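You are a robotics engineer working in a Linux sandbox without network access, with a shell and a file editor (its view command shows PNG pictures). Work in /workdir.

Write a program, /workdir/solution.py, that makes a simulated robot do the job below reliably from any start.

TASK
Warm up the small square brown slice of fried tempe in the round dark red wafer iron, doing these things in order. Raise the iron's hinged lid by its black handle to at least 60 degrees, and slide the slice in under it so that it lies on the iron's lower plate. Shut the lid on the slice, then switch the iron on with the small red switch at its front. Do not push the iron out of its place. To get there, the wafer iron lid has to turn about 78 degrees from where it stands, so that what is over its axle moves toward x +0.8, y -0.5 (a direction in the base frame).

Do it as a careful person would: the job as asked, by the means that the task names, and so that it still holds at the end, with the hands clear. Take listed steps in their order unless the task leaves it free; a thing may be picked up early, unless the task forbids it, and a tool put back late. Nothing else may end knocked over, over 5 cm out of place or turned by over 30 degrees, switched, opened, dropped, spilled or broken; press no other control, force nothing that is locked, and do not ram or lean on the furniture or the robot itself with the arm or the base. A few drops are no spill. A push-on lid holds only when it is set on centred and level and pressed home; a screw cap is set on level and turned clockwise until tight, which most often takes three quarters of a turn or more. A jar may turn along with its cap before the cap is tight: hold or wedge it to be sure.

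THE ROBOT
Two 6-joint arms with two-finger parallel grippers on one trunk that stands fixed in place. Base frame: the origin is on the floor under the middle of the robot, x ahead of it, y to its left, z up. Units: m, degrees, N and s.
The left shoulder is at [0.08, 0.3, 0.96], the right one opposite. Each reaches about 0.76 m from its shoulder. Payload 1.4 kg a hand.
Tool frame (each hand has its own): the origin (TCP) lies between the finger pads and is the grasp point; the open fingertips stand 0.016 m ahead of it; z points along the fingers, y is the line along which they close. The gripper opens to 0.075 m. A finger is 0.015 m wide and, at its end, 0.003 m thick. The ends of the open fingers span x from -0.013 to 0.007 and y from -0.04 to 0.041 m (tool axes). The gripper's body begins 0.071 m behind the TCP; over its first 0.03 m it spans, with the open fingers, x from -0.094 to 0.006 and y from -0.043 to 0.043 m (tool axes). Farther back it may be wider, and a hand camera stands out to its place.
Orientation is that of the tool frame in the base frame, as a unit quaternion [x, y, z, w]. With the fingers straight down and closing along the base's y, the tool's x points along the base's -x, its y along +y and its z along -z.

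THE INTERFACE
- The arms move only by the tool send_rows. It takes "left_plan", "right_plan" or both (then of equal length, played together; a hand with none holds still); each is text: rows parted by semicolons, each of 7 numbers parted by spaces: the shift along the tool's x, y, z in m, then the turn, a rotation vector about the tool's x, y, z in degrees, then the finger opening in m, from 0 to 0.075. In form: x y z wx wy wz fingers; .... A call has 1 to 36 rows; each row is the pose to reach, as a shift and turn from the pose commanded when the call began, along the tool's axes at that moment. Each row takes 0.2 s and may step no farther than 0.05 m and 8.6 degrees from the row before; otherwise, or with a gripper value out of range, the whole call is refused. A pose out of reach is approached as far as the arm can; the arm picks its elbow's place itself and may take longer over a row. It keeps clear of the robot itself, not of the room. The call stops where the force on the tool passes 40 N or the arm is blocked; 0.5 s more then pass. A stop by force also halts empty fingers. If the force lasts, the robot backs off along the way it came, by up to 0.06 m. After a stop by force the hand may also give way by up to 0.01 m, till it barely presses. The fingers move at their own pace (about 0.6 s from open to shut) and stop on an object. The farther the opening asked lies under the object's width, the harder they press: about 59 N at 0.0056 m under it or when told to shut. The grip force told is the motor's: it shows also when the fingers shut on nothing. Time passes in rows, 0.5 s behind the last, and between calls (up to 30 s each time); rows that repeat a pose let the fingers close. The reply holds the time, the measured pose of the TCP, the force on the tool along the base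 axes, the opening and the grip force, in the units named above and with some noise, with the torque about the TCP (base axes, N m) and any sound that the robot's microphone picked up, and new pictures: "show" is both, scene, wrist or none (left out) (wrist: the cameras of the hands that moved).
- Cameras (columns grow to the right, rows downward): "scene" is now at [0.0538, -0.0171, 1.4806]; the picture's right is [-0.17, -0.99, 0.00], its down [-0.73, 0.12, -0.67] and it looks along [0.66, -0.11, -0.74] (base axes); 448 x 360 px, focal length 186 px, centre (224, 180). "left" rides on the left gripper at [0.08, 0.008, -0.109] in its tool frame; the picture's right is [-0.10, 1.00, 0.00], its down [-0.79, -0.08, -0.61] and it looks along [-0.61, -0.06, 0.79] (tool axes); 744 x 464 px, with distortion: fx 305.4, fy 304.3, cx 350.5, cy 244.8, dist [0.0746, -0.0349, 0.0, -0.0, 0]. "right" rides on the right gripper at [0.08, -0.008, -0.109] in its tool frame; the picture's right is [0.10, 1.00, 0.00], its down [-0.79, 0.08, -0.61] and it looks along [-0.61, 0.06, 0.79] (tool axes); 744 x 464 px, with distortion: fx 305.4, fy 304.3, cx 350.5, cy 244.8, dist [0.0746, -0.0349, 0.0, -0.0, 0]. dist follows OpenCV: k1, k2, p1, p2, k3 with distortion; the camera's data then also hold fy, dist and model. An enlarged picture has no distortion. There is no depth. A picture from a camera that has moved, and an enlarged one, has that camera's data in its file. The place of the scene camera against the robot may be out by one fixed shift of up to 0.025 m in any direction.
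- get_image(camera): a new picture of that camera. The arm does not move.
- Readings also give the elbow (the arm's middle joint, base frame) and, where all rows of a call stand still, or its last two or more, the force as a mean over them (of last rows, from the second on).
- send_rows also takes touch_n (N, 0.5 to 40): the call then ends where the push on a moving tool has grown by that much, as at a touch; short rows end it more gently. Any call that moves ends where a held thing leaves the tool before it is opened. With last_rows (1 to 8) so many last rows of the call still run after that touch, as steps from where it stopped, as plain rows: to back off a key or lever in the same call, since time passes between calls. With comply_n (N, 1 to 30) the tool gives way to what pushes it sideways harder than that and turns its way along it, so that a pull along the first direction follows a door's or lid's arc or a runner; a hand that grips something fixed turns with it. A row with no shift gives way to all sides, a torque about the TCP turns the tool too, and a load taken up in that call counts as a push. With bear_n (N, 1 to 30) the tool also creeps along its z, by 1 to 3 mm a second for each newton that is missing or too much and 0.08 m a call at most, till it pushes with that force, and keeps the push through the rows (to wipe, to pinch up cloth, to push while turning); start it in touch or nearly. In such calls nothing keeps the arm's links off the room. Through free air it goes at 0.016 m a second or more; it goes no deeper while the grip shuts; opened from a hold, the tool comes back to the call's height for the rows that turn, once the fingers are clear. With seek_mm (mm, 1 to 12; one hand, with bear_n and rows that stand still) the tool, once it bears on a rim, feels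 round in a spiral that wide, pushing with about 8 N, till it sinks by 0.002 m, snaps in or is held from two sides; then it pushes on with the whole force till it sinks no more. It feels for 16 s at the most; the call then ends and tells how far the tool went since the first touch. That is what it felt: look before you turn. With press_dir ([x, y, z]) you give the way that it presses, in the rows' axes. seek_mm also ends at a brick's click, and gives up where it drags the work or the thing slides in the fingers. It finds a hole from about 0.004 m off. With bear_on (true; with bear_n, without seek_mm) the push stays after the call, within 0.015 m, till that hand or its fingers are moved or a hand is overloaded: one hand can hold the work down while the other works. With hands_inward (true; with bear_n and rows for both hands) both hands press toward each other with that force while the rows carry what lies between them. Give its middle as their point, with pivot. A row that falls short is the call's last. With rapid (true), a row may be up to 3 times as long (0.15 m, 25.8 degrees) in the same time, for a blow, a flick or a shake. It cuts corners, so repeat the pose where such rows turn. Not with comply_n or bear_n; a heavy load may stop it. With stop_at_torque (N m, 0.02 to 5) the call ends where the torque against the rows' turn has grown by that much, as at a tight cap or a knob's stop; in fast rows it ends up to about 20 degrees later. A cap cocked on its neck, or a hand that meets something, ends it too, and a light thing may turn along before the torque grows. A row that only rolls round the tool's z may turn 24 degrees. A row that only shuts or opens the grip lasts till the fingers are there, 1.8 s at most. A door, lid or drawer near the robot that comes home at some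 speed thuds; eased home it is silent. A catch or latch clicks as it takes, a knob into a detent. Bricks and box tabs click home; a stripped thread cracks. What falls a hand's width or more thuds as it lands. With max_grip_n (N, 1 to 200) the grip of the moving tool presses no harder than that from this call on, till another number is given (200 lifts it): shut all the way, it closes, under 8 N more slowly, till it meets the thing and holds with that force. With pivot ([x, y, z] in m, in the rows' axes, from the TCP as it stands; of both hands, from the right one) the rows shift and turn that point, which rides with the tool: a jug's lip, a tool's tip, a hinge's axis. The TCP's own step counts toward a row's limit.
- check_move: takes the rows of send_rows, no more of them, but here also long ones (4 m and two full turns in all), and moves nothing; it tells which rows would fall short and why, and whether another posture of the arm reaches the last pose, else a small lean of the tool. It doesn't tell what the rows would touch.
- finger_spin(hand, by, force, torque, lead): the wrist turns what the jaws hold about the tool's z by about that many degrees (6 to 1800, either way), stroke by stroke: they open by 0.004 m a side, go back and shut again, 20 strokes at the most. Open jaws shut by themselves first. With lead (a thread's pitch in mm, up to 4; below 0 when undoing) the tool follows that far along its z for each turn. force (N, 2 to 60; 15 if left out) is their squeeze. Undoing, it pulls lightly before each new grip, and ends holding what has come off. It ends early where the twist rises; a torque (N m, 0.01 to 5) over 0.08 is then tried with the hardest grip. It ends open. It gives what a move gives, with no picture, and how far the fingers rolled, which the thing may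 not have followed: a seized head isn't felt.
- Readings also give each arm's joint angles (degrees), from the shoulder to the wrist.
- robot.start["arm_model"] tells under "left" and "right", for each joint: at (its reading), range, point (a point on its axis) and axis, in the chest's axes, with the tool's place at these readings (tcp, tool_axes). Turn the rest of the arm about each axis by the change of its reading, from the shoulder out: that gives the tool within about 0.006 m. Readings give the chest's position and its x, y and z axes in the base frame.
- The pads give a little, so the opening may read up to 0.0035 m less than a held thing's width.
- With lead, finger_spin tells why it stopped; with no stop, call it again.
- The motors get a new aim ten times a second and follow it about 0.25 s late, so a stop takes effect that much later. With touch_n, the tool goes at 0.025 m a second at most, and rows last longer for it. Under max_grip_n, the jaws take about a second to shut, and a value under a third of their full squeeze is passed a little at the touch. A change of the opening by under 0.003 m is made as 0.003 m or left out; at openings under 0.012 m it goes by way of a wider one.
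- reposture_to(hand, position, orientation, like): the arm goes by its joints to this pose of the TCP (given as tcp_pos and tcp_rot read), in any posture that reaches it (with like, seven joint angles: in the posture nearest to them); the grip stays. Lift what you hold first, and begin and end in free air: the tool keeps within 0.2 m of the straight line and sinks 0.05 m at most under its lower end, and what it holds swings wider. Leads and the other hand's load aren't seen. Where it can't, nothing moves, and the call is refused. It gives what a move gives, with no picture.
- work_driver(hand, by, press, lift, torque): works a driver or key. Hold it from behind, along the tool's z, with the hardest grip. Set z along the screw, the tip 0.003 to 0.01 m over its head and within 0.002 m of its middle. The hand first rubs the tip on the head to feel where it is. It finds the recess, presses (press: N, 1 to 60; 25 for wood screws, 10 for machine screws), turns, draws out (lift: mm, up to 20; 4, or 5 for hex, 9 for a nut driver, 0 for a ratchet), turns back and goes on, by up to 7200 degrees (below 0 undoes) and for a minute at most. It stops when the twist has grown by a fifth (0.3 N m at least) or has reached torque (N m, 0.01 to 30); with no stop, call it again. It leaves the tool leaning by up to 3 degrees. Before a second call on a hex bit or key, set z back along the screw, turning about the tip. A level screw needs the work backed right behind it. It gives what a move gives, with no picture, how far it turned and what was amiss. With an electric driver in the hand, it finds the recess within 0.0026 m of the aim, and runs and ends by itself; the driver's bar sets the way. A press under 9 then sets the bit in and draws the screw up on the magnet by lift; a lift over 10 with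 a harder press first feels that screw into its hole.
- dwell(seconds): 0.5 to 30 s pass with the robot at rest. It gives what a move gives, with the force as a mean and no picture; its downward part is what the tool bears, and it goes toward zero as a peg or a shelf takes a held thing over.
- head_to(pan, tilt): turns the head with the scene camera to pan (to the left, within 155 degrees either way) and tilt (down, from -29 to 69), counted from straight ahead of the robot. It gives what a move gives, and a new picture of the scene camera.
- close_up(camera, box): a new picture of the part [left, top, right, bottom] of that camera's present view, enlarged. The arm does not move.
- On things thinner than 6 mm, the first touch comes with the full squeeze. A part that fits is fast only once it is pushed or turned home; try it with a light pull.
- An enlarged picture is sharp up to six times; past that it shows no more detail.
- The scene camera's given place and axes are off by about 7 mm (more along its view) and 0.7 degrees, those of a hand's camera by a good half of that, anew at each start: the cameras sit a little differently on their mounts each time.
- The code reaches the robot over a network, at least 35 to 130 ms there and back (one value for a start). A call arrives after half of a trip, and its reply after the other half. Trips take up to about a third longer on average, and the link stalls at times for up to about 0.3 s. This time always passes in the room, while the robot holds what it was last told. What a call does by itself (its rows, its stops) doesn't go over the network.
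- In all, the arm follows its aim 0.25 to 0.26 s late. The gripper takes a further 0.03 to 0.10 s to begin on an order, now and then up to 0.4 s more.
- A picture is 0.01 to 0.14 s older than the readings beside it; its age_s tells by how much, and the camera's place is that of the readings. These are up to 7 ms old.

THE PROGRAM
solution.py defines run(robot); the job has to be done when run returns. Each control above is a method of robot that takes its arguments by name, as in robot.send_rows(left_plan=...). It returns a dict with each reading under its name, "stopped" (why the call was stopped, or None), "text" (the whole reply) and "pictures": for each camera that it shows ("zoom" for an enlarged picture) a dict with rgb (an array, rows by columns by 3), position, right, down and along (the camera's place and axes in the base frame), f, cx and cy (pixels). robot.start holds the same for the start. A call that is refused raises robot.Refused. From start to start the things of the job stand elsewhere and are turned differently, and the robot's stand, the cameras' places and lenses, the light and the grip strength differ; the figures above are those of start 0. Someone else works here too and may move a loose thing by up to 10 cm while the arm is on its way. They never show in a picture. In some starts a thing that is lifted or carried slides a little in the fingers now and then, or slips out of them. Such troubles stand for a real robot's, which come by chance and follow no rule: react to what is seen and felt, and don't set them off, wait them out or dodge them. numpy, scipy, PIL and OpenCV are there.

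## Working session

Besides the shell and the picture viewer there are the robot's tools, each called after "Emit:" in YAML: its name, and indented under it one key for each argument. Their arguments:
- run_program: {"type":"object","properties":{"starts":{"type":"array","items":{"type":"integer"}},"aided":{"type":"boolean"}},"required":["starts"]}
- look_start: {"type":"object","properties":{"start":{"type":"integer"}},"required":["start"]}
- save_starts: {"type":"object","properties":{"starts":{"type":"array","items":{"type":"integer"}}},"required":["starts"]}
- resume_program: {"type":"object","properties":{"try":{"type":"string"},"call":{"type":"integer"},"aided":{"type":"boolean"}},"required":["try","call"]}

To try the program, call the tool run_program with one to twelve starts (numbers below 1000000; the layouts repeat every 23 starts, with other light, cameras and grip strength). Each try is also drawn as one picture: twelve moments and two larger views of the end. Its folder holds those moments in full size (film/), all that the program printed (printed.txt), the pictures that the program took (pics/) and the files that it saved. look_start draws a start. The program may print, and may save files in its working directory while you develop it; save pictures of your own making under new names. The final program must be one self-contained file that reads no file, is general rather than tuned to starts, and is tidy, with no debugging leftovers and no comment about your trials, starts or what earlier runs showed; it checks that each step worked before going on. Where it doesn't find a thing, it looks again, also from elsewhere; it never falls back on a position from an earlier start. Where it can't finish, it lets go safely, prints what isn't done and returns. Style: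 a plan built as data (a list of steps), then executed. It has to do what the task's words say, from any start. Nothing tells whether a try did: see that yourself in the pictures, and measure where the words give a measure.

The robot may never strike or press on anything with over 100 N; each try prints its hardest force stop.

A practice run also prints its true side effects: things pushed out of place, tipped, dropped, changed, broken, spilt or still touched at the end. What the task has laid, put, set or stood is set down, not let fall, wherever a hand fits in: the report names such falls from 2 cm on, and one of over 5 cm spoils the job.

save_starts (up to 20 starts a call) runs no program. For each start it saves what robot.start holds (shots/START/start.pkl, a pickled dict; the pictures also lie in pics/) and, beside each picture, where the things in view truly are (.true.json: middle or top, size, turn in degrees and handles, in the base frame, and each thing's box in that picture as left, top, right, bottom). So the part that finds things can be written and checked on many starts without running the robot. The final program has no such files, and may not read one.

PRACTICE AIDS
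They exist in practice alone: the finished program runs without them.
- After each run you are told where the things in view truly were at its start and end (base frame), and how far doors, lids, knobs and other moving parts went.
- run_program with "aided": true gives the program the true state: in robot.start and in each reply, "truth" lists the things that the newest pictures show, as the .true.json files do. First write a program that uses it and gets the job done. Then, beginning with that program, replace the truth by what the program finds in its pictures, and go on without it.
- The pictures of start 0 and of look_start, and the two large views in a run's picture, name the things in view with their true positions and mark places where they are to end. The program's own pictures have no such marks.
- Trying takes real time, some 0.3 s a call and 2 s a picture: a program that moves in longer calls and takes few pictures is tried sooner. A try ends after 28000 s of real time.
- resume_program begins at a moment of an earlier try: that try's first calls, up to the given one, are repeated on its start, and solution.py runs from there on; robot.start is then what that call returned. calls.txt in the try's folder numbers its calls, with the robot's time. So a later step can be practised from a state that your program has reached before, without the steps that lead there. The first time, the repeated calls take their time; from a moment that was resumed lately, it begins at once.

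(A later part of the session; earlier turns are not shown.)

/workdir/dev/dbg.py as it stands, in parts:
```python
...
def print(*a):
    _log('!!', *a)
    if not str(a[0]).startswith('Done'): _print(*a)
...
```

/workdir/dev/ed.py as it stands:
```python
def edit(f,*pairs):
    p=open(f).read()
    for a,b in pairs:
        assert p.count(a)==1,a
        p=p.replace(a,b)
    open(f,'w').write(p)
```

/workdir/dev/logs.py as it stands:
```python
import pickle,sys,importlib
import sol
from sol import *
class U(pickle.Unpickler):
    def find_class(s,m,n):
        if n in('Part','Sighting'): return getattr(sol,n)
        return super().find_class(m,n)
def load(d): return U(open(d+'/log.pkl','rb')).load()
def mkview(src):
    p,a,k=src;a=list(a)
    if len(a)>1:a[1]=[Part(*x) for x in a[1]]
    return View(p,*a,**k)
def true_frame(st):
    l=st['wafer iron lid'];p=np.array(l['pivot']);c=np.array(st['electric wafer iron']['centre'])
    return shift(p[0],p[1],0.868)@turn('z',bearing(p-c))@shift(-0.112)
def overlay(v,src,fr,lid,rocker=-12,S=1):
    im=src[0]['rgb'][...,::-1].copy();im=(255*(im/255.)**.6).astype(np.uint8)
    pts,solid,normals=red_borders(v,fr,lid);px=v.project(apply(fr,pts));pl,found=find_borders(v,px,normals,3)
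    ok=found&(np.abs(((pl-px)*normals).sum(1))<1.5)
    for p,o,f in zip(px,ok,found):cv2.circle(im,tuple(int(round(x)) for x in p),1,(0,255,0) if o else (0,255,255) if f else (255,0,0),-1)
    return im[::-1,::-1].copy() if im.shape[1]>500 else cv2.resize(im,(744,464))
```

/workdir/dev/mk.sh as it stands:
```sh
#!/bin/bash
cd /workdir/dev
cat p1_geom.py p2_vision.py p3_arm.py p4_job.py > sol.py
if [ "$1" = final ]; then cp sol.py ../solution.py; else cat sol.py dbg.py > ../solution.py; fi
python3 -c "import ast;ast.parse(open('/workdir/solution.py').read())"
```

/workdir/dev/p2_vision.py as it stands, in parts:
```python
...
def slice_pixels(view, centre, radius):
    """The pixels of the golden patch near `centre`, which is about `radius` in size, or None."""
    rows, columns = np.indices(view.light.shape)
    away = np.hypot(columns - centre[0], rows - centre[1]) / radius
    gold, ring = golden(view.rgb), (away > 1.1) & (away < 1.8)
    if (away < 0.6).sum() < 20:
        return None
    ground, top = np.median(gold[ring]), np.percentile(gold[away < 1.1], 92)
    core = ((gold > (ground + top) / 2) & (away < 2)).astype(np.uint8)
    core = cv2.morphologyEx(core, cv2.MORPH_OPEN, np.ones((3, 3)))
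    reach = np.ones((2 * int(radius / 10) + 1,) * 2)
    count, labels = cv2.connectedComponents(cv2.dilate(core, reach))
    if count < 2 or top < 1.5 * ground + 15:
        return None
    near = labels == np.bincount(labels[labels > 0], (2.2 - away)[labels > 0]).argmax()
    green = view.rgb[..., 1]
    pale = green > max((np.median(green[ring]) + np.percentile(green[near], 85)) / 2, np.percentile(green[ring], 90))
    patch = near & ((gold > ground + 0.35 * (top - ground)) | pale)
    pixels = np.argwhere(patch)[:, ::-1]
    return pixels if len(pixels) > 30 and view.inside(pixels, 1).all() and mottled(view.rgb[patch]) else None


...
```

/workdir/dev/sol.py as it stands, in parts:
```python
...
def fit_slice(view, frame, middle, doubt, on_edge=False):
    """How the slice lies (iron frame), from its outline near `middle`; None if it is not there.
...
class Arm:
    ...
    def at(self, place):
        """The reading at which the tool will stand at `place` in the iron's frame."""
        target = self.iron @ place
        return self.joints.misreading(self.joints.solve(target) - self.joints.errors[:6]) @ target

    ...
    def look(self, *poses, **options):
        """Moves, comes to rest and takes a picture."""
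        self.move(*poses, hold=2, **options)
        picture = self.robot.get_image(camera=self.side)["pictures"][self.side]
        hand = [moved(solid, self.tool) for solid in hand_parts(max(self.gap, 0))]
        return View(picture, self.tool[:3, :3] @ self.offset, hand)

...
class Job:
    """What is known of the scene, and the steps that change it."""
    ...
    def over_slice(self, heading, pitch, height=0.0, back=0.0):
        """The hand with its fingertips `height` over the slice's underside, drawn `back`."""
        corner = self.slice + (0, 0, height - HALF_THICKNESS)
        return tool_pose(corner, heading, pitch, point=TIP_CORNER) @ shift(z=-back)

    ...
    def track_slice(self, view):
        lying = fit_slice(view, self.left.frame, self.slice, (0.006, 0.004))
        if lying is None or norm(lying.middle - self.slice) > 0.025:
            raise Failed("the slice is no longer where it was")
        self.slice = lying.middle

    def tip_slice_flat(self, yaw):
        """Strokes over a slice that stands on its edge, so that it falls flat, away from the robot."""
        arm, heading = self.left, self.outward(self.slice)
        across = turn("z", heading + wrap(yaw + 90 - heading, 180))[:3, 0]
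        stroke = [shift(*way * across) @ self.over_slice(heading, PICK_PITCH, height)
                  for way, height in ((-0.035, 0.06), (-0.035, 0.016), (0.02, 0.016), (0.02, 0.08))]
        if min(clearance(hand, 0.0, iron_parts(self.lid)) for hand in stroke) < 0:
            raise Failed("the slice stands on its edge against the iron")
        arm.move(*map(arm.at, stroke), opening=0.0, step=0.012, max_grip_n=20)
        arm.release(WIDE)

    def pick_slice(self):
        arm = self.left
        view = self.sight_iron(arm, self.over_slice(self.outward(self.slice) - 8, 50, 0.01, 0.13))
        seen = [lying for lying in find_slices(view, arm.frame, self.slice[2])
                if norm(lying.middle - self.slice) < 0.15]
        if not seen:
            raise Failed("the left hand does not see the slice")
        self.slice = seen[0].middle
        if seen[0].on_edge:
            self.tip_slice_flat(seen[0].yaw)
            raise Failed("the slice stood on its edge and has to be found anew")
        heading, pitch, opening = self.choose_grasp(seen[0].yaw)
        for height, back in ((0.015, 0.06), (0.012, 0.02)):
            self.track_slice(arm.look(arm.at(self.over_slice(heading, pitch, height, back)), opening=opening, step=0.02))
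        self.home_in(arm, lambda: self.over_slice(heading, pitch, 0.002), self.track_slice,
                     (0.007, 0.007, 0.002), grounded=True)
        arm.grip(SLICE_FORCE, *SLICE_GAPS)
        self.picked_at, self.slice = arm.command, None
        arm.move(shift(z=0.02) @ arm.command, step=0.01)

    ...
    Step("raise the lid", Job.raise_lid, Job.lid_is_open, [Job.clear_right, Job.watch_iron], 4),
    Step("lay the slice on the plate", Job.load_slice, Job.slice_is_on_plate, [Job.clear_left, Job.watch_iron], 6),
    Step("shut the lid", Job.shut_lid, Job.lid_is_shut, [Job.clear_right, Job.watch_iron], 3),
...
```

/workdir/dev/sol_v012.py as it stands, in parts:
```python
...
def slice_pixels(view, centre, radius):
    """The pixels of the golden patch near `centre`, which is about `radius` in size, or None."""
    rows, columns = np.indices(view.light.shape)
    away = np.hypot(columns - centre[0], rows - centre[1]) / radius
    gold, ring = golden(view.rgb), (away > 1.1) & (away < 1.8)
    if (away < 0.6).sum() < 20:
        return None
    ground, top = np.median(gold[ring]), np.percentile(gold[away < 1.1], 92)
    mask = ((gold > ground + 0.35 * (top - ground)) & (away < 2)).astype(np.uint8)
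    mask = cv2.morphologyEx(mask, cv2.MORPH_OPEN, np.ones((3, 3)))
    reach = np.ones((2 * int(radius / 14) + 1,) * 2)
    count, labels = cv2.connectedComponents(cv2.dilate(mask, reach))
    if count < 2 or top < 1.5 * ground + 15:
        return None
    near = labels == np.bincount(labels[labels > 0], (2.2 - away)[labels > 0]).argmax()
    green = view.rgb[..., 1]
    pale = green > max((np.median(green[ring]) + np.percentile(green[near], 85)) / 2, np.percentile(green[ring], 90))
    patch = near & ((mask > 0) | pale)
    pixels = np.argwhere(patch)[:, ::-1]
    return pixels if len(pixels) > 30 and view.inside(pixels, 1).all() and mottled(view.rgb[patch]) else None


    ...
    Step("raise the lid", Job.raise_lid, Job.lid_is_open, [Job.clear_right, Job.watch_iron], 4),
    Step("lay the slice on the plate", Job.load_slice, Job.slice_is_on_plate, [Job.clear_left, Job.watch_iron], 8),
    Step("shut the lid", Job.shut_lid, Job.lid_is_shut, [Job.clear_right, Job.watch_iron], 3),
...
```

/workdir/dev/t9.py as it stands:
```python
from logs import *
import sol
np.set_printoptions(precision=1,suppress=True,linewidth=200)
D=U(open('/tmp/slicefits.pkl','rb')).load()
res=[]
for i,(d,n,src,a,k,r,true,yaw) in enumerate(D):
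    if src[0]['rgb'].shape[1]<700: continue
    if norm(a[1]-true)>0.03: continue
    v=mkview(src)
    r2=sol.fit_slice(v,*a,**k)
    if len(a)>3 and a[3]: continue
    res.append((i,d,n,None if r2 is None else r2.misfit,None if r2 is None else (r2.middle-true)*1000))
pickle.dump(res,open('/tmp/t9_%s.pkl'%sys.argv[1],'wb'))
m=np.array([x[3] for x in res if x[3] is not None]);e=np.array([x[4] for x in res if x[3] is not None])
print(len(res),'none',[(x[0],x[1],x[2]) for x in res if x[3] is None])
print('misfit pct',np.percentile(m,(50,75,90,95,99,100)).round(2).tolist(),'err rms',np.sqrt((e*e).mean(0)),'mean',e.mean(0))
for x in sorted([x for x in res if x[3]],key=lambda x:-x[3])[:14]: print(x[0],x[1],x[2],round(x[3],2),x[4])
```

```bash
cd /workdir/dev && cat > t11.py <<'EOF'
from logs import *
import sol,collections
np.set_printoptions(precision=1,suppress=True,linewidth=200)
D=U(open('/tmp/slicefits.pkl','rb')).load()
C=collections.Counter();ms=[]
for i,(d,n,src,a,k,r,true,yaw) in enumerate(D):
    v=mkview(src)
    r2=sol.fit_slice(v,*a,**k)
    real=norm(a[1]-true)<0.04
    key=(tuple(v.size),real,r is not None,r2 is not None);C[key]+=1
    if (r is None)!=(r2 is None) or (not real and r2 is not None) or (real and r2 is None): print(i,d,n,key,a[1]*1000,true*1000,a[3:] ,r and r[2:], r2 and r2[2:])
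    if real and r2 and v.size[0]<700 and not r2.on_edge: ms.append((r[2] if r and len(r)>2 else np.nan,r2.misfit))
print(C);ms=np.array(ms);print(np.nanpercentile(ms,(50,90,99,100),axis=0))
EOF
python3 t11.py
```

```text
83 014_start104 31 ((np.int64(744), np.int64(464)), np.False_, True, True) [-113.5  163.4    6.7] [-168.6  134.1    6. ] () (np.float64(1.3385244258469013),) (np.float64(1.2187327230058485), False)
148 016_start116 47 ((np.int64(448), np.int64(360)), np.False_, True, True) [-173.9  101.9    6. ] [-125.2   34.4   91. ] () (np.float64(0.5360990919310702),) (np.float64(0.528710886459576), False)
150 016_start116 51 ((np.int64(744), np.int64(464)), np.False_, True, True) [-172.7  103.     6. ] [-125.2   34.4   91. ] () (np.float64(0.5494550166830678),) (np.float64(0.4701683944662717), False)
151 016_start116 53 ((np.int64(744), np.int64(464)), np.False_, True, True) [-172.7  103.     6. ] [-125.2   34.4   91. ] () (np.float64(0.631314438889194),) (np.float64(0.631314438889194), False)
152 016_start116 55 ((np.int64(744), np.int64(464)), np.False_, True, True) [-172.6  101.2    6.5] [-125.2   34.4   91. ] () (np.float64(0.5175356409140277),) (np.float64(0.5161282717506315), False)
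153 016_start116 57 ((np.int64(744), np.int64(464)), np.False_, True, True) [-173.9  102.1    6.2] [-125.2   34.4   91. ] () (np.float64(0.4421102795915906),) (np.float64(0.5185833641966048), False)
322 019_start120 47 ((np.int64(448), np.int64(360)), np.True_, False, False) [-149.7   91.3    6. ] [-149.1   88.7   17. ] () None None
323 019_start120 48 ((np.int64(448), np.int64(360)), np.True_, False, False) [-143.8   91.5    6. ] [-149.1   88.7   17. ] () None None
324 019_start120 49 ((np.int64(448), np.int64(360)), np.True_, False, False) [-145.    91.2    6. ] [-149.1   88.7   17. ] () None None
326 019_start120 51 ((np.int64(448), np.int64(360)), np.True_, False, False) [-155.5   89.5    6. ] [-149.1   88.7   17. ] () None None
327 019_start120 52 ((np.int64(448), np.int64(360)), np.True_, False, False) [-143.6   88.5    6. ] [-149.1   88.7   17. ] () None None
329 019_start120 55 ((np.int64(448), np.int64(360)), np.True_, False, False) [-145.9   91.     6. ] [-149.1   88.7   17. ] () None None
331 019_start120 56 ((np.int64(448), np.int64(360)), np.True_, False, False) [-139.2   91.4    6. ] [-149.1   88.7   17. ] () None None
332 019_start120 57 ((np.int64(448), np.int64(360)), np.True_, False, False) [-140.2   90.7    6. ] [-149.1   88.7   17. ] () None None
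334 019_start120 59 ((np.int64(448), np.int64(360)), np.True_, False, False) [-146.9   92.7    6. ] [-149.1   88.7   17. ] () None None
335 019_start120 61 ((np.int64(448), np.int64(360)), np.True_, False, False) [-140.9   93.6    6. ] [-149.1   88.7   17. ] () None None
337 019_start120 63 ((np.int64(448), np.int64(360)), np.True_, False, False) [-149.3   89.5    6. ] [-149.1   88.7   17. ] () None None
338 019_start120 64 ((np.int64(448), np.int64(360)), np.True_, False, False) [-142.2   89.9    6. ] [-149.1   88.7   17. ] () None None
339 019_start120 65 ((np.int64(448), np.int64(360)), np.True_, False, False) [-149.3   89.5    6. ] [-149.1   88.7   17. ] () None None
341 019_start120 69 ((np.int64(448), np.int64(360)), np.True_, False, False) [-146.4   92.5    6. ] [-149.1   88.7   17. ] () None None
342 019_start120 70 ((np.int64(448), np.int64(360)), np.True_, False, False) [-145.   93.    6.] [-149.1   88.7   17. ] () None None
343 019_start120 71 ((np.int64(448), np.int64(360)), np.True_, False, False) [-151.5   93.2    6. ] [-149.1   88.7   17. ] () None None
345 019_start120 73 ((np.int64(448), np.int64(360)), np.True_, False, False) [-150.5   91.3    6. ] [-149.1   88.7   17. ] () None None
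346 019_start120 74 ((np.int64(448), np.int64(360)), np.True_, False, False) [-143.5   89.6    6. ] [-149.1   88.7   17. ] () None None
347 019_start120 75 ((np.int64(448), np.int64(360)), np.True_, False, False) [-145.2   94.1    6. ] [-149.1   88.7   17. ] () None None
349 019_start120 77 ((np.int64(448), np.int64(360)), np.True_, False, False) [-141.9   92.9    6. ] [-149.1   88.7   17. ] () None None
351 019_start120 78 ((np.int64(448), np.int64(360)), np.True_, False, False) [-140.2   93.2    6. ] [-149.1   88.7   17. ] () None None
352 019_start120 79 ((np.int64(448), np.int64(360)), np.True_, False, False) [-141.8   92.6    6. ] [-149.1   88.7   17. ] () None None
354 019_start120 81 ((np.int64(448), np.int64(360)), np.True_, False, False) [-148.3   94.6    6. ] [-149.1   88.7   17. ] () None None
355 019_start120 83 ((np.int64(448), np.int64(360)), np.True_, False, False) [-141.7   94.6    6. ] [-149.1   88.7   17. ] () None None
357 019_start120 85 ((np.int64(448), np.int64(360)), np.True_, False, False) [-144.3   91.5    6. ] [-149.1   88.7   17. ] () None None
358 019_start120 86 ((np.int64(448), np.int64(360)), np.True_, False, False) [-143.2   91.5    6. ] [-149.1   88.7   17. ] () None None
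359 019_start120 87 ((np.int64(448), np.int64(360)), np.True_, False, False) [-144.9   91.3    6. ] [-149.1   88.7   17. ] () None None
361 019_start120 91 ((np.int64(448), np.int64(360)), np.True_, False, False) [-145.9   92.6    6. ] [-149.1   88.7   17. ] () None None
362 019_start120 92 ((np.int64(448), np.int64(360)), np.True_, False, False) [-145.1   93.1    6. ] [-149.1   88.7   17. ] () None None
363 019_start120 93 ((np.int64(448), np.int64(360)), np.True_, False, False) [-146.5   92.9    6. ] [-149.1   88.7   17. ] () None None
365 019_start120 95 ((np.int64(448), np.int64(360)), np.True_, False, False) [-150.4   91.2    6. ] [-149.1   88.7   17. ] () None None
366 019_start120 96 ((np.int64(448), np.int64(360)), np.True_, False, False) [-144.2   90.2    6. ] [-149.1   88.7   17. ] () None None
368 019_start120 99 ((np.int64(448), np.int64(360)), np.True_, False, False) [-142.2   92.5    6. ] [-149.1   88.7   17. ] () None None
371 019_start120 100 ((np.int64(448), np.int64(360)), np.True_, False, False) [-140.1   93.4    6. ] [-149.1   88.7   17. ] () None None
372 019_start120 101 ((np.int64(448), np.int64(360)), np.True_, False, False) [-141.7   92.7    6. ] [-149.1   88.7   17. ] () None None
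374 019_start120 103 ((np.int64(448), np.int64(360)), np.True_, False, False) [-154.2   94.     6. ] [-149.1   88.7   17. ] () None None
376 019_start120 107 ((np.int64(448), np.int64(360)), np.True_, False, False) [-144.3   91.8    6. ] [-149.1   88.7   17. ] () None None
377 019_start120 108 ((np.int64(448), np.int64(360)), np.True_, False, False) [-143.2   91.5    6. ] [-149.1   88.7   17. ] () None None
378 019_start120 109 ((np.int64(448), np.int64(360)), np.True_, False, False) [-144.8   91.4    6. ] [-149.1   88.7   17. ] () None None
380 019_start120 113 ((np.int64(448), np.int64(360)), np.True_, False, False) [-146.3   92.3    6. ] [-149.1   88.7   17. ] () None None
381 019_start120 114 ((np.int64(448), np.int64(360)), np.True_, False, False) [-144.8   93.     6. ] [-149.1   88.7   17. ] () None None
382 019_start120 115 ((np.int64(448), np.int64(360)), np.True_, False, False) [-151.3   93.6    6. ] [-149.1   88.7   17. ] () None None
384 019_start120 117 ((np.int64(448), np.int64(360)), np.True_, False, False) [-150.7   91.6    6. ] [-149.1   88.7   17. ] () None None
385 019_start120 118 ((np.int64(448), np.int64(360)), np.True_, False, False) [-143.5   90.     6. ] [-149.1   88.7   17. ] () None None
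386 019_start120 119 ((np.int64(448), np.int64(360)), np.True_, False, False) [-146.    93.8    6. ] [-149.1   88.7   17. ] () None None
388 019_start120 121 ((np.int64(448), np.int64(360)), np.True_, False, False) [-141.5   93.2    6. ] [-149.1   88.7   17. ] () None None
390 019_start120 122 ((np.int64(448), np.int64(360)), np.True_, False, False) [-140.2   93.3    6. ] [-149.1   88.7   17. ] () None None
391 019_start120 123 ((np.int64(448), np.int64(360)), np.True_, False, False) [-142.2   92.5    6. ] [-149.1   88.7   17. ] () None None
393 019_start120 125 ((np.int64(448), np.int64(360)), np.True_, False, False) [-147.    94.6    6. ] [-149.1   88.7   17. ] () None None
394 019_start120 127 ((np.int64(448), np.int64(360)), np.True_, False, False) [-140.6   94.9    6. ] [-149.1   88.7   17. ] () None None
396 019_start120 129 ((np.int64(448), np.int64(360)), np.True_, False, False) [-144.7   91.6    6. ] [-149.1   88.7   17. ] () None None
397 019_start120 130 ((np.int64(448), np.int64(360)), np.True_, False, False) [-143.2   91.6    6. ] [-149.1   88.7   17. ] () None None
398 019_start120 131 ((np.int64(448), np.int64(360)), np.True_, False, False) [-144.8   91.4    6. ] [-149.1   88.7   17. ] () None None
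400 019_start120 135 ((np.int64(448), np.int64(360)), np.True_, False, False) [-146.3   92.3    6. ] [-149.1   88.7   17. ] () None None
401 019_start120 136 ((np.int64(448), np.int64(360)), np.True_, False, False) [-144.4   93.     6. ] [-149.1   88.7   17. ] () None None
402 019_start120 137 ((np.int64(448), np.int64(360)), np.True_, False, False) [-146.5   92.8    6. ] [-149.1   88.7   17. ] () None None
404 019_start120 139 ((np.int64(448), np.int64(360)), np.True_, False, False) [-150.7   92.     6. ] [-149.1   88.7   17. ] () None None
405 019_start120 140 ((np.int64(448), np.int64(360)), np.True_, False, False) [-142.1   89.4    6. ] [-149.1   88.7   17. ] () None None
406 019_start120 141 ((np.int64(448), np.int64(360)), np.True_, False, False) [-145.1   93.9    6. ] [-149.1   88.7   17. ] () None None
408 019_start120 143 ((np.int64(448), np.int64(360)), np.True_, False, False) [-142.    92.3    6. ] [-149.1   88.7   17. ] () None None
410 019_start120 144 ((np.int64(448), np.int64(360)), np.True_, False, False) [-139.5   93.3    6. ] [-149.1   88.7   17. ] () None None
411 019_start120 145 ((np.int64(448), np.int64(360)), np.True_, False, False) [-142.    92.6    6. ] [-149.1   88.7   17. ] () None None
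413 019_start120 147 ((np.int64(448), np.int64(360)), np.True_, False, False) [-147.2   94.5    6. ] [-149.1   88.7   17. ] () None None
414 019_start120 149 ((np.int64(448), np.int64(360)), np.True_, False, False) [-141.6   95.6    6. ] [-149.1   88.7   17. ] () None None
416 019_start120 151 ((np.int64(448), np.int64(360)), np.True_, False, False) [-143.6   91.7    6. ] [-149.1   88.7   17. ] () None None
417 019_start120 152 ((np.int64(448), np.int64(360)), np.True_, False, False) [-142.5   91.9    6. ] [-149.1   88.7   17. ] () None None
418 019_start120 153 ((np.int64(448), np.int64(360)), np.True_, False, False) [-149.9   91.1    6. ] [-149.1   88.7   17. ] () None None
427 019_start121 51 ((np.int64(448), np.int64(360)), np.False_, True, True) [-76.9 104.3   6. ] [-70.3  93.6  93. ] () (np.float64(0.4221115491840575),) (np.float64(0.4421489795481615), False)
428 019_start121 53 ((np.int64(744), np.int64(464)), np.False_, True, True) [-74.7 104.5   6. ] [-70.3  93.6  93. ] () (np.float64(0.31819886171605655),) (np.float64(0.6243617240755691), False)
429 019_start121 55 ((np.int64(744), np.int64(464)), np.False_, True, True) [-74.7 104.5   6. ] [-70.3  93.6  93. ] () (np.float64(0.2816802616552886),) (np.float64(0.3180174034628079), False)
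430 019_start121 57 ((np.int64(744), np.int64(464)), np.False_, True, True) [-76.6 102.    2.6] [-70.3  93.6  93. ] () (np.float64(0.23325134249293783),) (np.float64(0.383471138442333), False)
431 019_start121 59 ((np.int64(744), np.int64(464)), np.False_, True, True) [-77.   98.7   3.6] [-70.3  93.6  93. ] () (np.float64(1.8245854363397962),) (np.float64(0.4992898955576748), False)
445 021_start120 4 ((np.int64(448), np.int64(360)), np.True_, False, False) [-143.4   91.3    6. ] [-149.1   88.7   17. ] (False,) None None
447 021_start120 12 ((np.int64(448), np.int64(360)), np.True_, False, False) [-143.4   91.3    6. ] [-149.1   88.7   17. ] (False,) None None
449 021_start120 20 ((np.int64(448), np.int64(360)), np.True_, False, False) [-144.5   91.2    6. ] [-149.1   88.7   17. ] (False,) None None
453 021_start120 28 ((np.int64(448), np.int64(360)), np.True_, False, False) [-144.5   91.7    6. ] [-149.1   88.7   17. ] (False,) None None
455 021_start120 30 ((np.int64(744), np.int64(464)), np.True_, False, False) [-118.8   78.3    6. ] [-149.1   88.7   17. ] (False,) None None
458 021_start120 38 ((np.int64(448), np.int64(360)), np.True_, False, False) [-149.7  100.3   17. ] [-141.2  109.2    6. ] (True,) None None
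463 021_start120 46 ((np.int64(744), np.int64(464)), np.True_, False, True) [-140.4  104.1    4.3] [-141.2  109.2    6. ] () None (np.float64(0.632733917951147), False)
465 021_start120 52 ((np.int64(448), np.int64(360)), np.True_, False, False) [-149.6  100.3   17. ] [-141.2  109.2    6. ] (True,) None None
Counter({((np.int64(744), np.int64(464)), np.True_, True, True): 231, ((np.int64(448), np.int64(360)), np.True_, True, True): 90, ((np.int64(448), np.int64(360)), np.True_, False, False): 73, ((np.int64(448), np.int64(360)), np.False_, False, False): 56, ((np.int64(744), np.int64(464)), np.False_, False, False): 10, ((np.int64(744), np.int64(464)), np.False_, True, True): 9, ((np.int64(448), np.int64(360)), np.False_, True, True): 2, ((np.int64(744), np.int64(464)), np.True_, False, False): 1, ((np.int64(744), np.int64(464)), np.True_, False, True): 1})
[[0.7 0.7]
 [1.1 1.2]
 [1.3 1.5]
 [1.4 2.1]]
```

```bash
cd /workdir/dev && cat > t11.py <<'EOF'
from logs import *
import sol,collections
np.set_printoptions(precision=2,suppress=True,linewidth=200)
D=U(open('/tmp/slicefits.pkl','rb')).load()
C=collections.Counter();ms=[]
for i,(d,n,src,a,k,r,true,yaw) in enumerate(D):
    if d=='019_start120' and n>44: continue
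    v=mkview(src)
    r2=sol.fit_slice(v,*a,**k)
    real=bool(norm(a[1]-true)<0.04)
    key=(int(v.size[0]),real,r is not None,r2 is not None);C[key]+=1
    if (r is None)!=(r2 is None): print(i,d,n,key)
    if real and r2 and v.size[0]<700 and not r2.on_edge:
        ms.append((r[2] if r and len(r)>2 else np.nan,r2.misfit))
        if r2.misfit>1.35: print('  ',i,d,n,ms[-1])
print(C);ms=np.array(ms);print(np.nanpercentile(ms,(50,90,99,100),axis=0).T)
EOF
python3 t11.py
python3 - <<'EOF'
from ed import edit
edit('p2_vision.py',
("""    core = ((gold > (ground + top) / 2) & (away < 2)).astype(np.uint8)
    core = cv2.morphologyEx(core, cv2.MORPH_OPEN, np.ones((3, 3)))
    reach = np.ones((2 * int(radius / 10) + 1,) * 2)
    count, labels = cv2.connectedComponents(cv2.dilate(core, reach))
""","""    mask = ((gold > ground + 0.35 * (top - ground)) & (away < 2)).astype(np.uint8)
    mask = cv2.morphologyEx(mask, cv2.MORPH_OPEN, np.ones((3, 3)))
    core = mask * (gold > (ground + top) / 2)   # leaves out the slice's sheen on a glossy counter
    count, labels = cv2.connectedComponents(cv2.dilate(core, np.ones((2 * int(radius / 10) + 1,) * 2)))
"""),
("    patch = near & ((gold > ground + 0.35 * (top - ground)) | pale)\n","    patch = near & ((mask > 0) | pale)\n"))
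EOF
./mk.sh; python3 t9.py hy2; python3 t11.py
```

```text
   44 013_start8 4 (np.float64(0.6574541823323238), np.float64(2.0529924811405245))
   288 019_start117 33 (np.float64(0.6151259674437284), np.float64(1.4558613597557961))
   293 019_start117 55 (np.float64(0.8160366591139718), np.float64(1.3957476314934651))
463 021_start120 46 (744, True, False, True)
Counter({(744, True, True, True): 231, (448, True, True, True): 90, (448, False, False, False): 25, (744, False, False, False): 10, (744, False, True, True): 9, (448, True, False, False): 6, (448, False, True, True): 2, (744, True, False, False): 1, (744, True, False, True): 1})
[[0.72 1.07 1.32 1.36]
 [0.74 1.25 1.55 2.05]]
228 none []
misfit pct [0.42, 0.51, 0.62, 0.69, 0.85, 0.89] err rms [3.1 3.5 2.6] mean [ 1.2  1.1 -0.6]
275 019_start116 31 0.89 [ 5.4  5.2 -1.1]
276 019_start116 33 0.88 [ 6.3  5.1 -1.2]
147 016_start116 33 0.86 [ 5.3  4.6 -0.6]
312 019_start119 61 0.84 [-2.1 15.4 -0.9]
146 016_start116 31 0.82 [ 4.   4.5 -0.5]
15 013_start17 31 0.81 [-3.5  1.3 -2.6]
76 014_start103 47 0.81 [ 7.6 -2.8 -4. ]
81 014_start104 27 0.77 [ 3.8 -1.1 -3.9]
229 017_start136 25 0.75 [ 2.2  1.5 -2.3]
176 016_start136 25 0.74 [ 2.4  0.6 -2.8]
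313 019_start119 63 0.71 [-4.   9.6  2.4]
104 014_start106 31 0.69 [ 2.2  7.5 -3.9]
314 019_start119 65 0.69 [-2.6  9.6  2.1]
435 019_start136 25 0.69 [ 1.9  1.2 -2.4]
463 021_start120 46 (744, True, False, True)
Counter({(744, True, True, True): 231, (448, True, True, True): 90, (448, False, False, False): 25, (744, False, False, False): 10, (744, False, True, True): 9, (448, True, False, False): 6, (448, False, True, True): 2, (744, True, False, False): 1, (744, True, False, True): 1})
[[0.72 1.07 1.32 1.36]
 [0.67 1.05 1.29 1.31]]
```

```bash
cd /workdir/dev && python3 - <<'EOF'
from ed import edit
edit('p4_job.py',
("for hand in stroke) < 0:","for hand in stroke) < -0.002:"),
("[Job.clear_left, Job.watch_iron], 6),","[Job.clear_left, Job.watch_iron], 8),"))
EOF
./mk.sh; grep -n -B3 '^# -----' sol.py | head -60; awk 'length>120{print FILENAME": "FNR": "length}' sol.py; python3 -m pyflakes sol.py 2>&1 | head; wc -l sol.py
```

```text
24-    """A step could not be done as it was tried."""
25-
26-
27:# ------------------------------------------------------------------ geometry
--
84-    return path
85-
86-
87:# -------------------------------------------------------------------- shapes
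--
208-    return min((points @ solid.faces.T).max(1).min() for solid in solids)
209-
210-
211:# -------------------------------------------------------------------- vision
--
533-    return sorted(found, key=lambda lying: lying.misfit + 0.8 * lying.on_edge)
534-
535-
536:# ---------------------------------------------------------------------- arms
--
736-            back = self.command @ shift(z=-0.07)
737-            self.move(back, step=0.02, hold=0)
738-            self.move(shift(z=max(rest[2, 3] - 0.06 - back[2, 3], 0)) @ back, rest)
739:# ----------------------------------------------------------------------- job
--
1120-            arm.release(0.065)
1121-
1122-
1123:# ---------------------------------------------------------------------- plan
sol.py: 985: 121
python3.13: No module named pyflakes
1166 sol.py
```

```bash
cd /workdir/dev && sed -i '1i\\n' p4_job.py && python3 - <<'EOF'
from ed import edit
edit('p4_job.py',
("""            self.track_slice(arm.look(arm.at(self.over_slice(heading, pitch, height, back)), opening=opening, step=0.02))
""","""            nearer = arm.at(self.over_slice(heading, pitch, height, back))
            self.track_slice(arm.look(nearer, opening=opening, step=0.02))
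"""))
EOF
./mk.sh; sed -n 735,745p sol.py; python3 - <<'EOF'
import ast,re,collections
src=open('/workdir/dev/sol.py').read();t=ast.parse(src)
names=collections.Counter(re.findall(r'[A-Za-z_]\w*',src))
for n in ast.walk(t):
    if isinstance(n,(ast.FunctionDef,ast.ClassDef)) and names[n.name]<2: print('unused',n.name)
    if isinstance(n,ast.Name) and isinstance(n.ctx,ast.Store) and names[n.id]<2: print('unused var',n.id)
    if isinstance(n,ast.alias) and names[n.asname or n.name]<2: print('unused import',n.name)
EOF
```

```text
        if distance(rest, self.command) > 0.1:
            back = self.command @ shift(z=-0.07)
            self.move(back, step=0.02, hold=0)
            self.move(shift(z=max(rest[2, 3] - 0.06 - back[2, 3], 0)) @ back, rest)


# ----------------------------------------------------------------------- job

LID_OPEN, LID_ENOUGH, LID_SHUT = 77.0, 66.0, 3.0
HANDLE_FORCE, HANDLE_GAPS, HANDLE_OPENING = 7.0, (0.008, 0.034), 0.05
SLICE_FORCE, SLICE_GAPS = 3.5, (0.022, 0.052)
unused run
```

Emit:
run_program:
  starts: [1000,1001,1002,1003,1004,1005]

```text
start 1000: the program ran to its end; ended at 122 s after 78 calls; force stops 0; side effects: none; picture: runs/022_start1000/film.png
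truly, at the start (base frame, m): wafer iron lid middle [0.539, -0.141, 0.952], turned to -0.0 degrees (shut 0.0, open 100.0); fried tempe slice middle [0.519, 0.068, 0.874], turned -32.0 degrees; wafer iron switch middle [0.435, -0.063, 0.897], turned to -12.0 degrees (shut -12.0, open 12.0); sauce bowl middle [0.505, 0.366, 0.897], turned -88.0 degrees; batter jug middle [0.523, -0.433, 0.918], turned -148.0 degrees; enamel milk cup middle [0.481, 0.487, 0.906], turned -88.0 degrees; electric wafer iron middle [0.543, -0.144, 0.901], turned -118.0 degrees
truly, at the end (base frame, m): wafer iron lid middle [0.539, -0.141, 0.952], turned to 0.1 degrees (shut 0.0, open 100.0); wafer iron switch middle [0.436, -0.062, 0.899], turned to 11.9 degrees (shut -12.0, open 12.0); sauce bowl middle [0.505, 0.366, 0.897], turned -88.0 degrees; batter jug middle [0.523, -0.433, 0.918], turned -148.0 degrees; electric wafer iron middle [0.543, -0.143, 0.901], turned -119.0 degrees; peanut mill crank middle [0.754, 0.113, 0.989], turned to 0.0 degrees (shut 0.0, open 360.0)
truly, parts that move: wafer iron lid turns from 0 (shut) to 100 (open) degrees: -0 at the start, -0 to 75.3 on the way, 0.1 at the end; wafer iron switch turns from -12 (shut) to 12 (open) degrees: -12 at the start, -12 to 11.9 on the way, 11.9 at the end; peanut mill crank turns from 0 (shut) to 360 (open) degrees: 0 at the start, 0 to 0 on the way, 0 at the end

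start 1001: the program ran to its end; ended at 200 s after 139 calls; force stops 0; side effects: fried tempe was dropped, not set down; fried tempe slice was let fall 7 cm into its place; picture: runs/022_start1001/film.png
truly, at the start (base frame, m): wafer iron lid middle [0.547, -0.211, 0.952], turned to -0.0 degrees (shut 0.0, open 100.0); fried tempe slice middle [0.551, -0.014, 0.874], turned -7.0 degrees; wafer iron switch middle [0.456, -0.12, 0.897], turned to -12.0 degrees (shut -12.0, open 12.0); sauce bowl middle [0.585, 0.296, 0.897], turned -96.0 degrees; enamel milk cup middle [0.578, 0.419, 0.906], turned -96.0 degrees; electric wafer iron middle [0.551, -0.214, 0.901], turned -126.0 degrees; batter jug middle [0.49, -0.498, 0.918], turned -156.0 degrees; mould top drawer middle [0.69, 0.541, 0.646], slid to 0.0 (shut 0.0, open 0.384)
truly, at the end (base frame, m): wafer iron lid middle [0.627, -0.269, 1.056], turned to 76.7 degrees (shut 0.0, open 100.0); fried tempe slice middle [0.571, -0.056, 0.874], turned -114.0 degrees; wafer iron top [0.55, -0.213, 0.925], turned -126.0 degrees; wafer iron switch middle [0.456, -0.12, 0.897], turned to -12.0 degrees (shut -12.0, open 12.0); electric wafer iron middle [0.551, -0.214, 0.901], turned -126.0 degrees; batter jug middle [0.49, -0.498, 0.918], turned -156.0 degrees; sauce bowl middle [0.585, 0.296, 0.897], turned -96.0 degrees
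truly, parts that move: wafer iron lid turns from 0 (shut) to 100 (open) degrees: -0 at the start, -0 to 76.7 on the way, 76.7 at the end; wafer iron switch turns from -12 (shut) to 12 (open) degrees: -12 at the start, -12 to -12 on the way, -12 at the end; mould top drawer slides from 0 (shut) to 384 (open) mm: 0 at the start, 0 to 0 on the way, 0 at the end; peanut mill crank turns from 0 (shut) to 360 (open) degrees: 0 at the start, 0 to 0 on the way, 0 at the end
  the left hand lost its hold
  the slice stood on its edge and has to be found anew
  the slice is no longer where it was
  the slice is no longer where it was
  the slice is no longer where it was
  the slice is no longer where it was
  the slice is no longer where it was
  the slice is no longer where it was
Not done: lay the slice on the plate; shut the lid; switch the iron on.

start 1002: the program ran to its end; ended at 127 s after 80 calls; force stops 0; side effects: none; picture: runs/022_start1002/film.png
truly, at the start (base frame, m): wafer iron lid middle [0.533, -0.162, 0.952], turned to -0.0 degrees (shut 0.0, open 100.0); fried tempe slice middle [0.493, 0.067, 0.874], turned 54.0 degrees; wafer iron switch middle [0.432, -0.082, 0.897], turned to -12.0 degrees (shut -12.0, open 12.0); sauce bowl middle [0.511, 0.346, 0.897], turned -89.0 degrees; enamel milk cup middle [0.49, 0.468, 0.906], turned -89.0 degrees; batter jug middle [0.51, -0.453, 0.918], turned -149.0 degrees; electric wafer iron middle [0.538, -0.164, 0.901], turned -119.0 degrees
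truly, at the end (base frame, m): wafer iron lid middle [0.534, -0.162, 0.952], turned to 0.1 degrees (shut 0.0, open 100.0); wafer iron switch middle [0.432, -0.082, 0.899], turned to 12.0 degrees (shut -12.0, open 12.0); sauce bowl middle [0.511, 0.346, 0.897], turned -89.0 degrees; batter jug middle [0.51, -0.453, 0.918], turned -149.0 degrees; electric wafer iron middle [0.538, -0.164, 0.901], turned -119.0 degrees
truly, parts that move: wafer iron lid turns from 0 (shut) to 100 (open) degrees: -0 at the start, -0 to 75.6 on the way, 0.1 at the end; wafer iron switch turns from -12 (shut) to 12 (open) degrees: -12 at the start, -12 to 12 on the way, 12 at the end; peanut mill crank turns from 0 (shut) to 360 (open) degrees: 0 at the start, 0 to 0 on the way, 0 at the end

start 1003: the program ran to its end; ended at 120 s after 76 calls; force stops 0; side effects: none; picture: runs/022_start1003/film.png
truly, at the start (base frame, m): wafer iron lid middle [0.559, -0.039, 0.952], turned to -0.0 degrees (shut 0.0, open 100.0); fried tempe slice middle [0.551, 0.162, 0.874], turned 1.0 degrees; wafer iron switch middle [0.459, 0.044, 0.897], turned to -12.0 degrees (shut -12.0, open 12.0); sauce bowl middle [0.547, 0.47, 0.897], turned -91.0 degrees; batter jug middle [0.53, -0.329, 0.918], turned -151.0 degrees; enamel milk cup middle [0.528, 0.592, 0.906], turned -91.0 degrees; electric wafer iron middle [0.563, -0.041, 0.901], turned -121.0 degrees; peanut mill crank middle [0.784, 0.207, 0.989], turned to 0.0 degrees (shut 0.0, open 360.0); utensil top drawer middle [0.619, -0.526, 0.678], slid to 0.0 (shut 0.0, open 0.384); blender speed dial middle [0.613, -0.621, 0.953], turned to 0.0 degrees (shut 0.0, open 120.0); tray cupboard left door middle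 [0.444, 0.3, 0.442], turned to 0.0 degrees (shut 0.0, open 110.0)
truly, at the end (base frame, m): wafer iron lid middle [0.559, -0.037, 0.952], turned to 0.1 degrees (shut 0.0, open 100.0); fried tempe slice middle [0.554, -0.033, 0.93], turned -34.0 degrees; wafer iron switch middle [0.46, 0.046, 0.899], turned to 12.0 degrees (shut -12.0, open 12.0); batter jug middle [0.53, -0.329, 0.918], turned -151.0 degrees; sauce bowl middle [0.547, 0.47, 0.897], turned -91.0 degrees; electric wafer iron middle [0.563, -0.04, 0.901], turned -121.0 degrees; blender speed dial middle [0.613, -0.621, 0.953], turned to 0.0 degrees (shut 0.0, open 120.0); peanut mill crank middle [0.784, 0.207, 0.989], turned to 0.0 degrees (shut 0.0, open 360.0)
truly, parts that move: wafer iron lid turns from 0 (shut) to 100 (open) degrees: -0 at the start, -0 to 75.9 on the way, 0.1 at the end; wafer iron switch turns from -12 (shut) to 12 (open) degrees: -12 at the start, -12 to 12 on the way, 12 at the end; peanut mill crank turns from 0 (shut) to 360 (open) degrees: 0 at the start, 0 to 0 on the way, 0 at the end; utensil top drawer slides from 0 (shut) to 384 (open) mm: 0 at the start, 0 to 0 on the way, 0 at the end; blender speed dial turns from 0 (shut) to 120 (open) degrees: 0 at the start, 0 to 0 on the way, 0 at the end; tray cupboard left door turns from 0 (shut) to 110 (open) degrees: 0 at the start, 0 to 0 on the way, 0 at the end

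start 1004: the program ran to its end; ended at 122 s after 80 calls; force stops 0; side effects: none; picture: runs/022_start1004/film.png
truly, at the start (base frame, m): wafer iron lid middle [0.561, -0.086, 0.952], turned to -0.0 degrees (shut 0.0, open 100.0); fried tempe slice middle [0.519, 0.122, 0.874], turned 125.0 degrees; wafer iron switch middle [0.456, -0.009, 0.897], turned to -12.0 degrees (shut -12.0, open 12.0); batter jug middle [0.548, -0.377, 0.918], turned -147.0 degrees; sauce bowl middle [0.519, 0.421, 0.897], turned -87.0 degrees; electric wafer iron middle [0.565, -0.088, 0.901], turned -117.0 degrees; enamel milk cup middle [0.493, 0.542, 0.906], turned -87.0 degrees; utensil top drawer middle [0.648, -0.569, 0.678], slid to 0.0 (shut 0.0, open 0.384); blender speed dial middle [0.648, -0.664, 0.953], turned to 0.0 degrees (shut 0.0, open 120.0)
truly, at the end (base frame, m): wafer iron lid middle [0.56, -0.085, 0.952], turned to -0.0 degrees (shut 0.0, open 100.0); wafer iron switch middle [0.455, -0.009, 0.899], turned to 12.0 degrees (shut -12.0, open 12.0); batter jug middle [0.548, -0.377, 0.918], turned -147.0 degrees; sauce bowl middle [0.519, 0.421, 0.897], turned -87.0 degrees; electric wafer iron middle [0.564, -0.087, 0.901], turned -117.0 degrees; peanut mill crank middle [0.771, 0.172, 0.989], turned to 0.0 degrees (shut 0.0, open 360.0)
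truly, parts that move: wafer iron lid turns from 0 (shut) to 100 (open) degrees: -0 at the start, -0 to 74 on the way, -0 at the end; wafer iron switch turns from -12 (shut) to 12 (open) degrees: -12 at the start, -12 to 12 on the way, 12 at the end; utensil top drawer slides from 0 (shut) to 384 (open) mm: 0 at the start, 0 to 0 on the way, 0 at the end; blender speed dial turns from 0 (shut) to 120 (open) degrees: 0 at the start, 0 to 0 on the way, 0 at the end; peanut mill crank turns from 0 (shut) to 360 (open) degrees: 0 at the start, 0 to 0 on the way, 0 at the end

start 1005: the program ran to its end; ended at 125 s after 79 calls; force stops 0; side effects: none; picture: runs/022_start1005/film.png
truly, at the start (base frame, m): wafer iron lid middle [0.536, -0.133, 0.952], turned to -0.0 degrees (shut 0.0, open 100.0); fried tempe slice middle [0.521, 0.077, 0.874], turned -61.0 degrees; wafer iron switch middle [0.433, -0.054, 0.897], turned to -12.0 degrees (shut -12.0, open 12.0); sauce bowl middle [0.508, 0.375, 0.897], turned -89.0 degrees; batter jug middle [0.516, -0.424, 0.918], turned -149.0 degrees; enamel milk cup middle [0.485, 0.496, 0.906], turned -89.0 degrees; electric wafer iron middle [0.54, -0.135, 0.901], turned -119.0 degrees
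truly, at the end (base frame, m): wafer iron lid middle [0.536, -0.131, 0.952], turned to 0.1 degrees (shut 0.0, open 100.0); fried tempe slice middle [0.537, -0.131, 0.93], turned -134.0 degrees; wafer iron switch middle [0.435, -0.05, 0.899], turned to 12.0 degrees (shut -12.0, open 12.0); sauce bowl middle [0.508, 0.375, 0.897], turned -89.0 degrees; batter jug middle [0.516, -0.424, 0.918], turned -149.0 degrees; electric wafer iron middle [0.54, -0.134, 0.901], turned -120.0 degrees; peanut mill crank middle [0.753, 0.12, 0.989], turned to 0.0 degrees (shut 0.0, open 360.0)
truly, parts that move: wafer iron lid turns from 0 (shut) to 100 (open) degrees: -0 at the start, -0 to 75.9 on the way, 0.1 at the end; wafer iron switch turns from -12 (shut) to 12 (open) degrees: -12 at the start, -12 to 12 on the way, 12 at the end; peanut mill crank turns from 0 (shut) to 360 (open) degrees: 0 at the start, 0 to 0 on the way, 0 at the end
```

```bash
cd /workdir/dev && cat lg.sh; ./lg.sh 022_start1001 22 75 230
```

```text
#!/bin/bash
# lg.sh run_dir from_pattern to_pattern
sed -n "/$2/,/$3/p" /workdir/runs/$1/log.txt | sed 's/true-read rot/R/; s/stopped in row \([0-9]*\).*left the tool[^|]*/LEFT@\1 /; s/, / /g; s/  */ /g' | cut -c1-${4:-170}
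#16 t22.5 r n5 [0.4203 -0.1422 0.9618] F [-1.8 -2.2 4.3] o 0.05 0.0 q [ 20 1 162 -62 67 -95] 
#17 t25.6 r n3 [0.4214 -0.1418 0.9644] F [-1.2 -0.4 -0.2] o 0.0219 6.4 q [ 20 1 162 -63 67 -95] 
#18 t26.8 r n3 [0.4214 -0.1418 0.9644] F [-2.0 -1.6 -0.2] o 0.0219 6.0 q [ 20 1 162 -63 67 -95] 
< take_handle 
#19 t33.0 r n27 [0.5883 -0.2638 1.1963] F [-8.8 1.5 -5.3] o 0.0159 7.1 q [-13 20 79 -12 22 -12] 
#20 t35.2 r n3 [0.588 -0.2649 1.1964] F [-0.2 -0.3 -0.6] o 0.05 0.1 q [-13 20 79 -12 22 -12] 
< raise_lid 
 iron@21 share 0.94 n 565 lid 75.8 tcp [-1.7 -0.6 1.9] moved [-1.7 -0.6 1.9] 
#24 t39.5 l n10 [0.491 0.0556 1.0073] F [-4.6 3.1 -3.0] o 0.0751 0.0 q [28 22 78 39 83 -8] 
 iron@25 share 0.86 n 242 lid 75.6 tcp [-206.6 182.5 141.9] moved [-2.8 7.4 9.6] 
 iron@55 share 0.77 n 229 lid 75.3 tcp [-168. 153.3 128.6] moved [-30.8 -31.3 1.2] 
 slice@55 [-76. 137.9 6. ] -> (array([-70.7 139.1 2. ]) 103 0.38 0.0) 
 slice@55 [-91.9 140.4 17. ] -> (array([-47.1 135.3 -15.6]) 85 2.43 1.0) 
< choose_grasp (np.float64(11.546542177028144) np.float64(46.0) 0.065)
#56 t89.5 l n6 [0.5248 -0.0361 0.9471] F [-3.2 2.6 -0.6] o 0.0651 0.0 q [37 39 69 28 97 11] 
 slice@57 [-76. 137.9 6. ] -> (array([-70.9 141. 5.5]) 102 0.39 0.0) 
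#58 t91.3 l n5 [0.5544 -0.051 0.9139] F [-5.7 4.7 -0.2] o 0.0651 0.0 q [36 49 59 28 97 11] 
 slice@59 [-70.9 141. 5.5] -> (array([-73.2 142.3 7.5]) 96 0.76 0.0) 
#60 t93.4 l n7 [0.5689 -0.0534 0.8867] F [-6.0 3.8 -0.1] o 0.0651 0.1 q [36 54 56 26 97 11] 
 slice@61 [-73.2 142.3 7.5] -> None 
!! the slice is no longer where it was
#62 t95.4 l n3 [0.5685 -0.0539 0.8871] F [1.1 -0.9 0.0] o 0.0751 0.0 q [36 54 56 26 97 11] 
#84 t126.2 l n6 [0.5227 -0.036 0.9464] F [-2.6 2.3 1.1] o 0.0651 0.0 q [37 39 69 28 97 12] 
 slice@85 [-76.6 137.2 6. ] -> (array([-71.3 141.4 5.1]) 102 0.5 0.0) 
#86 t128.0 l n5 [0.5542 -0.0509 0.9124] F [-7.2 3.0 -0.4] o 0.0651 0.1 q [36 49 59 28 97 11] 
 slice@87 [-71.3 141.4 5.1] -> (array([-74.1 141.8 8.1]) 96 0.81 0.0) 
#88 t130.1 l n7 [0.5663 -0.0533 0.8879] F [-6.5 5.4 -0.9] o 0.0651 0.1 q [36 53 56 27 97 11] 
 slice@89 [-74.1 141.8 8.1] -> None 
!! the slice is no longer where it was
#90 t131.6 l n3 [0.5676 -0.0543 0.889] F [-3.2 1.7 0.8] o 0.0751 0.0 q [36 53 56 26 97 11] 
#92 t136.5 l n14 [0.363 0.3011 1.0622] F [1.7 -1.3 2.7] o 0.0751 0.2 q [ 0 -23 114 44 90 0] 
 iron@93 share 0.94 n 563 lid 75.7 tcp [ 0.1 0.1 -0.1] moved [ 0.1 0.1 -0.1] 
 iron@125 share 0.76 n 229 lid 75.3 tcp [-168.1 150.4 129.8] moved [ 0.1 -0.1 -0.3] 
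 iron@125 share 0.76 n 229 lid 75.4 tcp [-168.1 150.3 129.7] moved [26.8 41.2 -0.7] 
 iron@125 share 0.76 n 229 lid 75.3 tcp [-168.1 150.5 129.9] moved [-31.8 -30.9 0. ] 
 slice@125 [-75.6 137.9 6. ] -> (array([-69.1 139. 0.8]) 103 0.44 0.0) 
#137 t194.8 r n3 [0.588 -0.265 1.1964] F [-0.4 0.2 -0.5] o 0.05 0.1 q [-13 20 79 -12 22 -12] 
#138 t196.2 r n4 [0.5523 -0.3233 1.191] F [6.0 -2.0 2.3] o 0.05 0.1 q [-22 16 86 -16 13 -10] 
#139 t199.5 r n13 [0.3628 -0.2986 1.0602] F [2.2 0.0 1.1] o 0.05 0.0 q [ 1 -23 114 44 91 0] 
!! Not done: lay the slice on the plate; shut the lid; switch the iron on.
```

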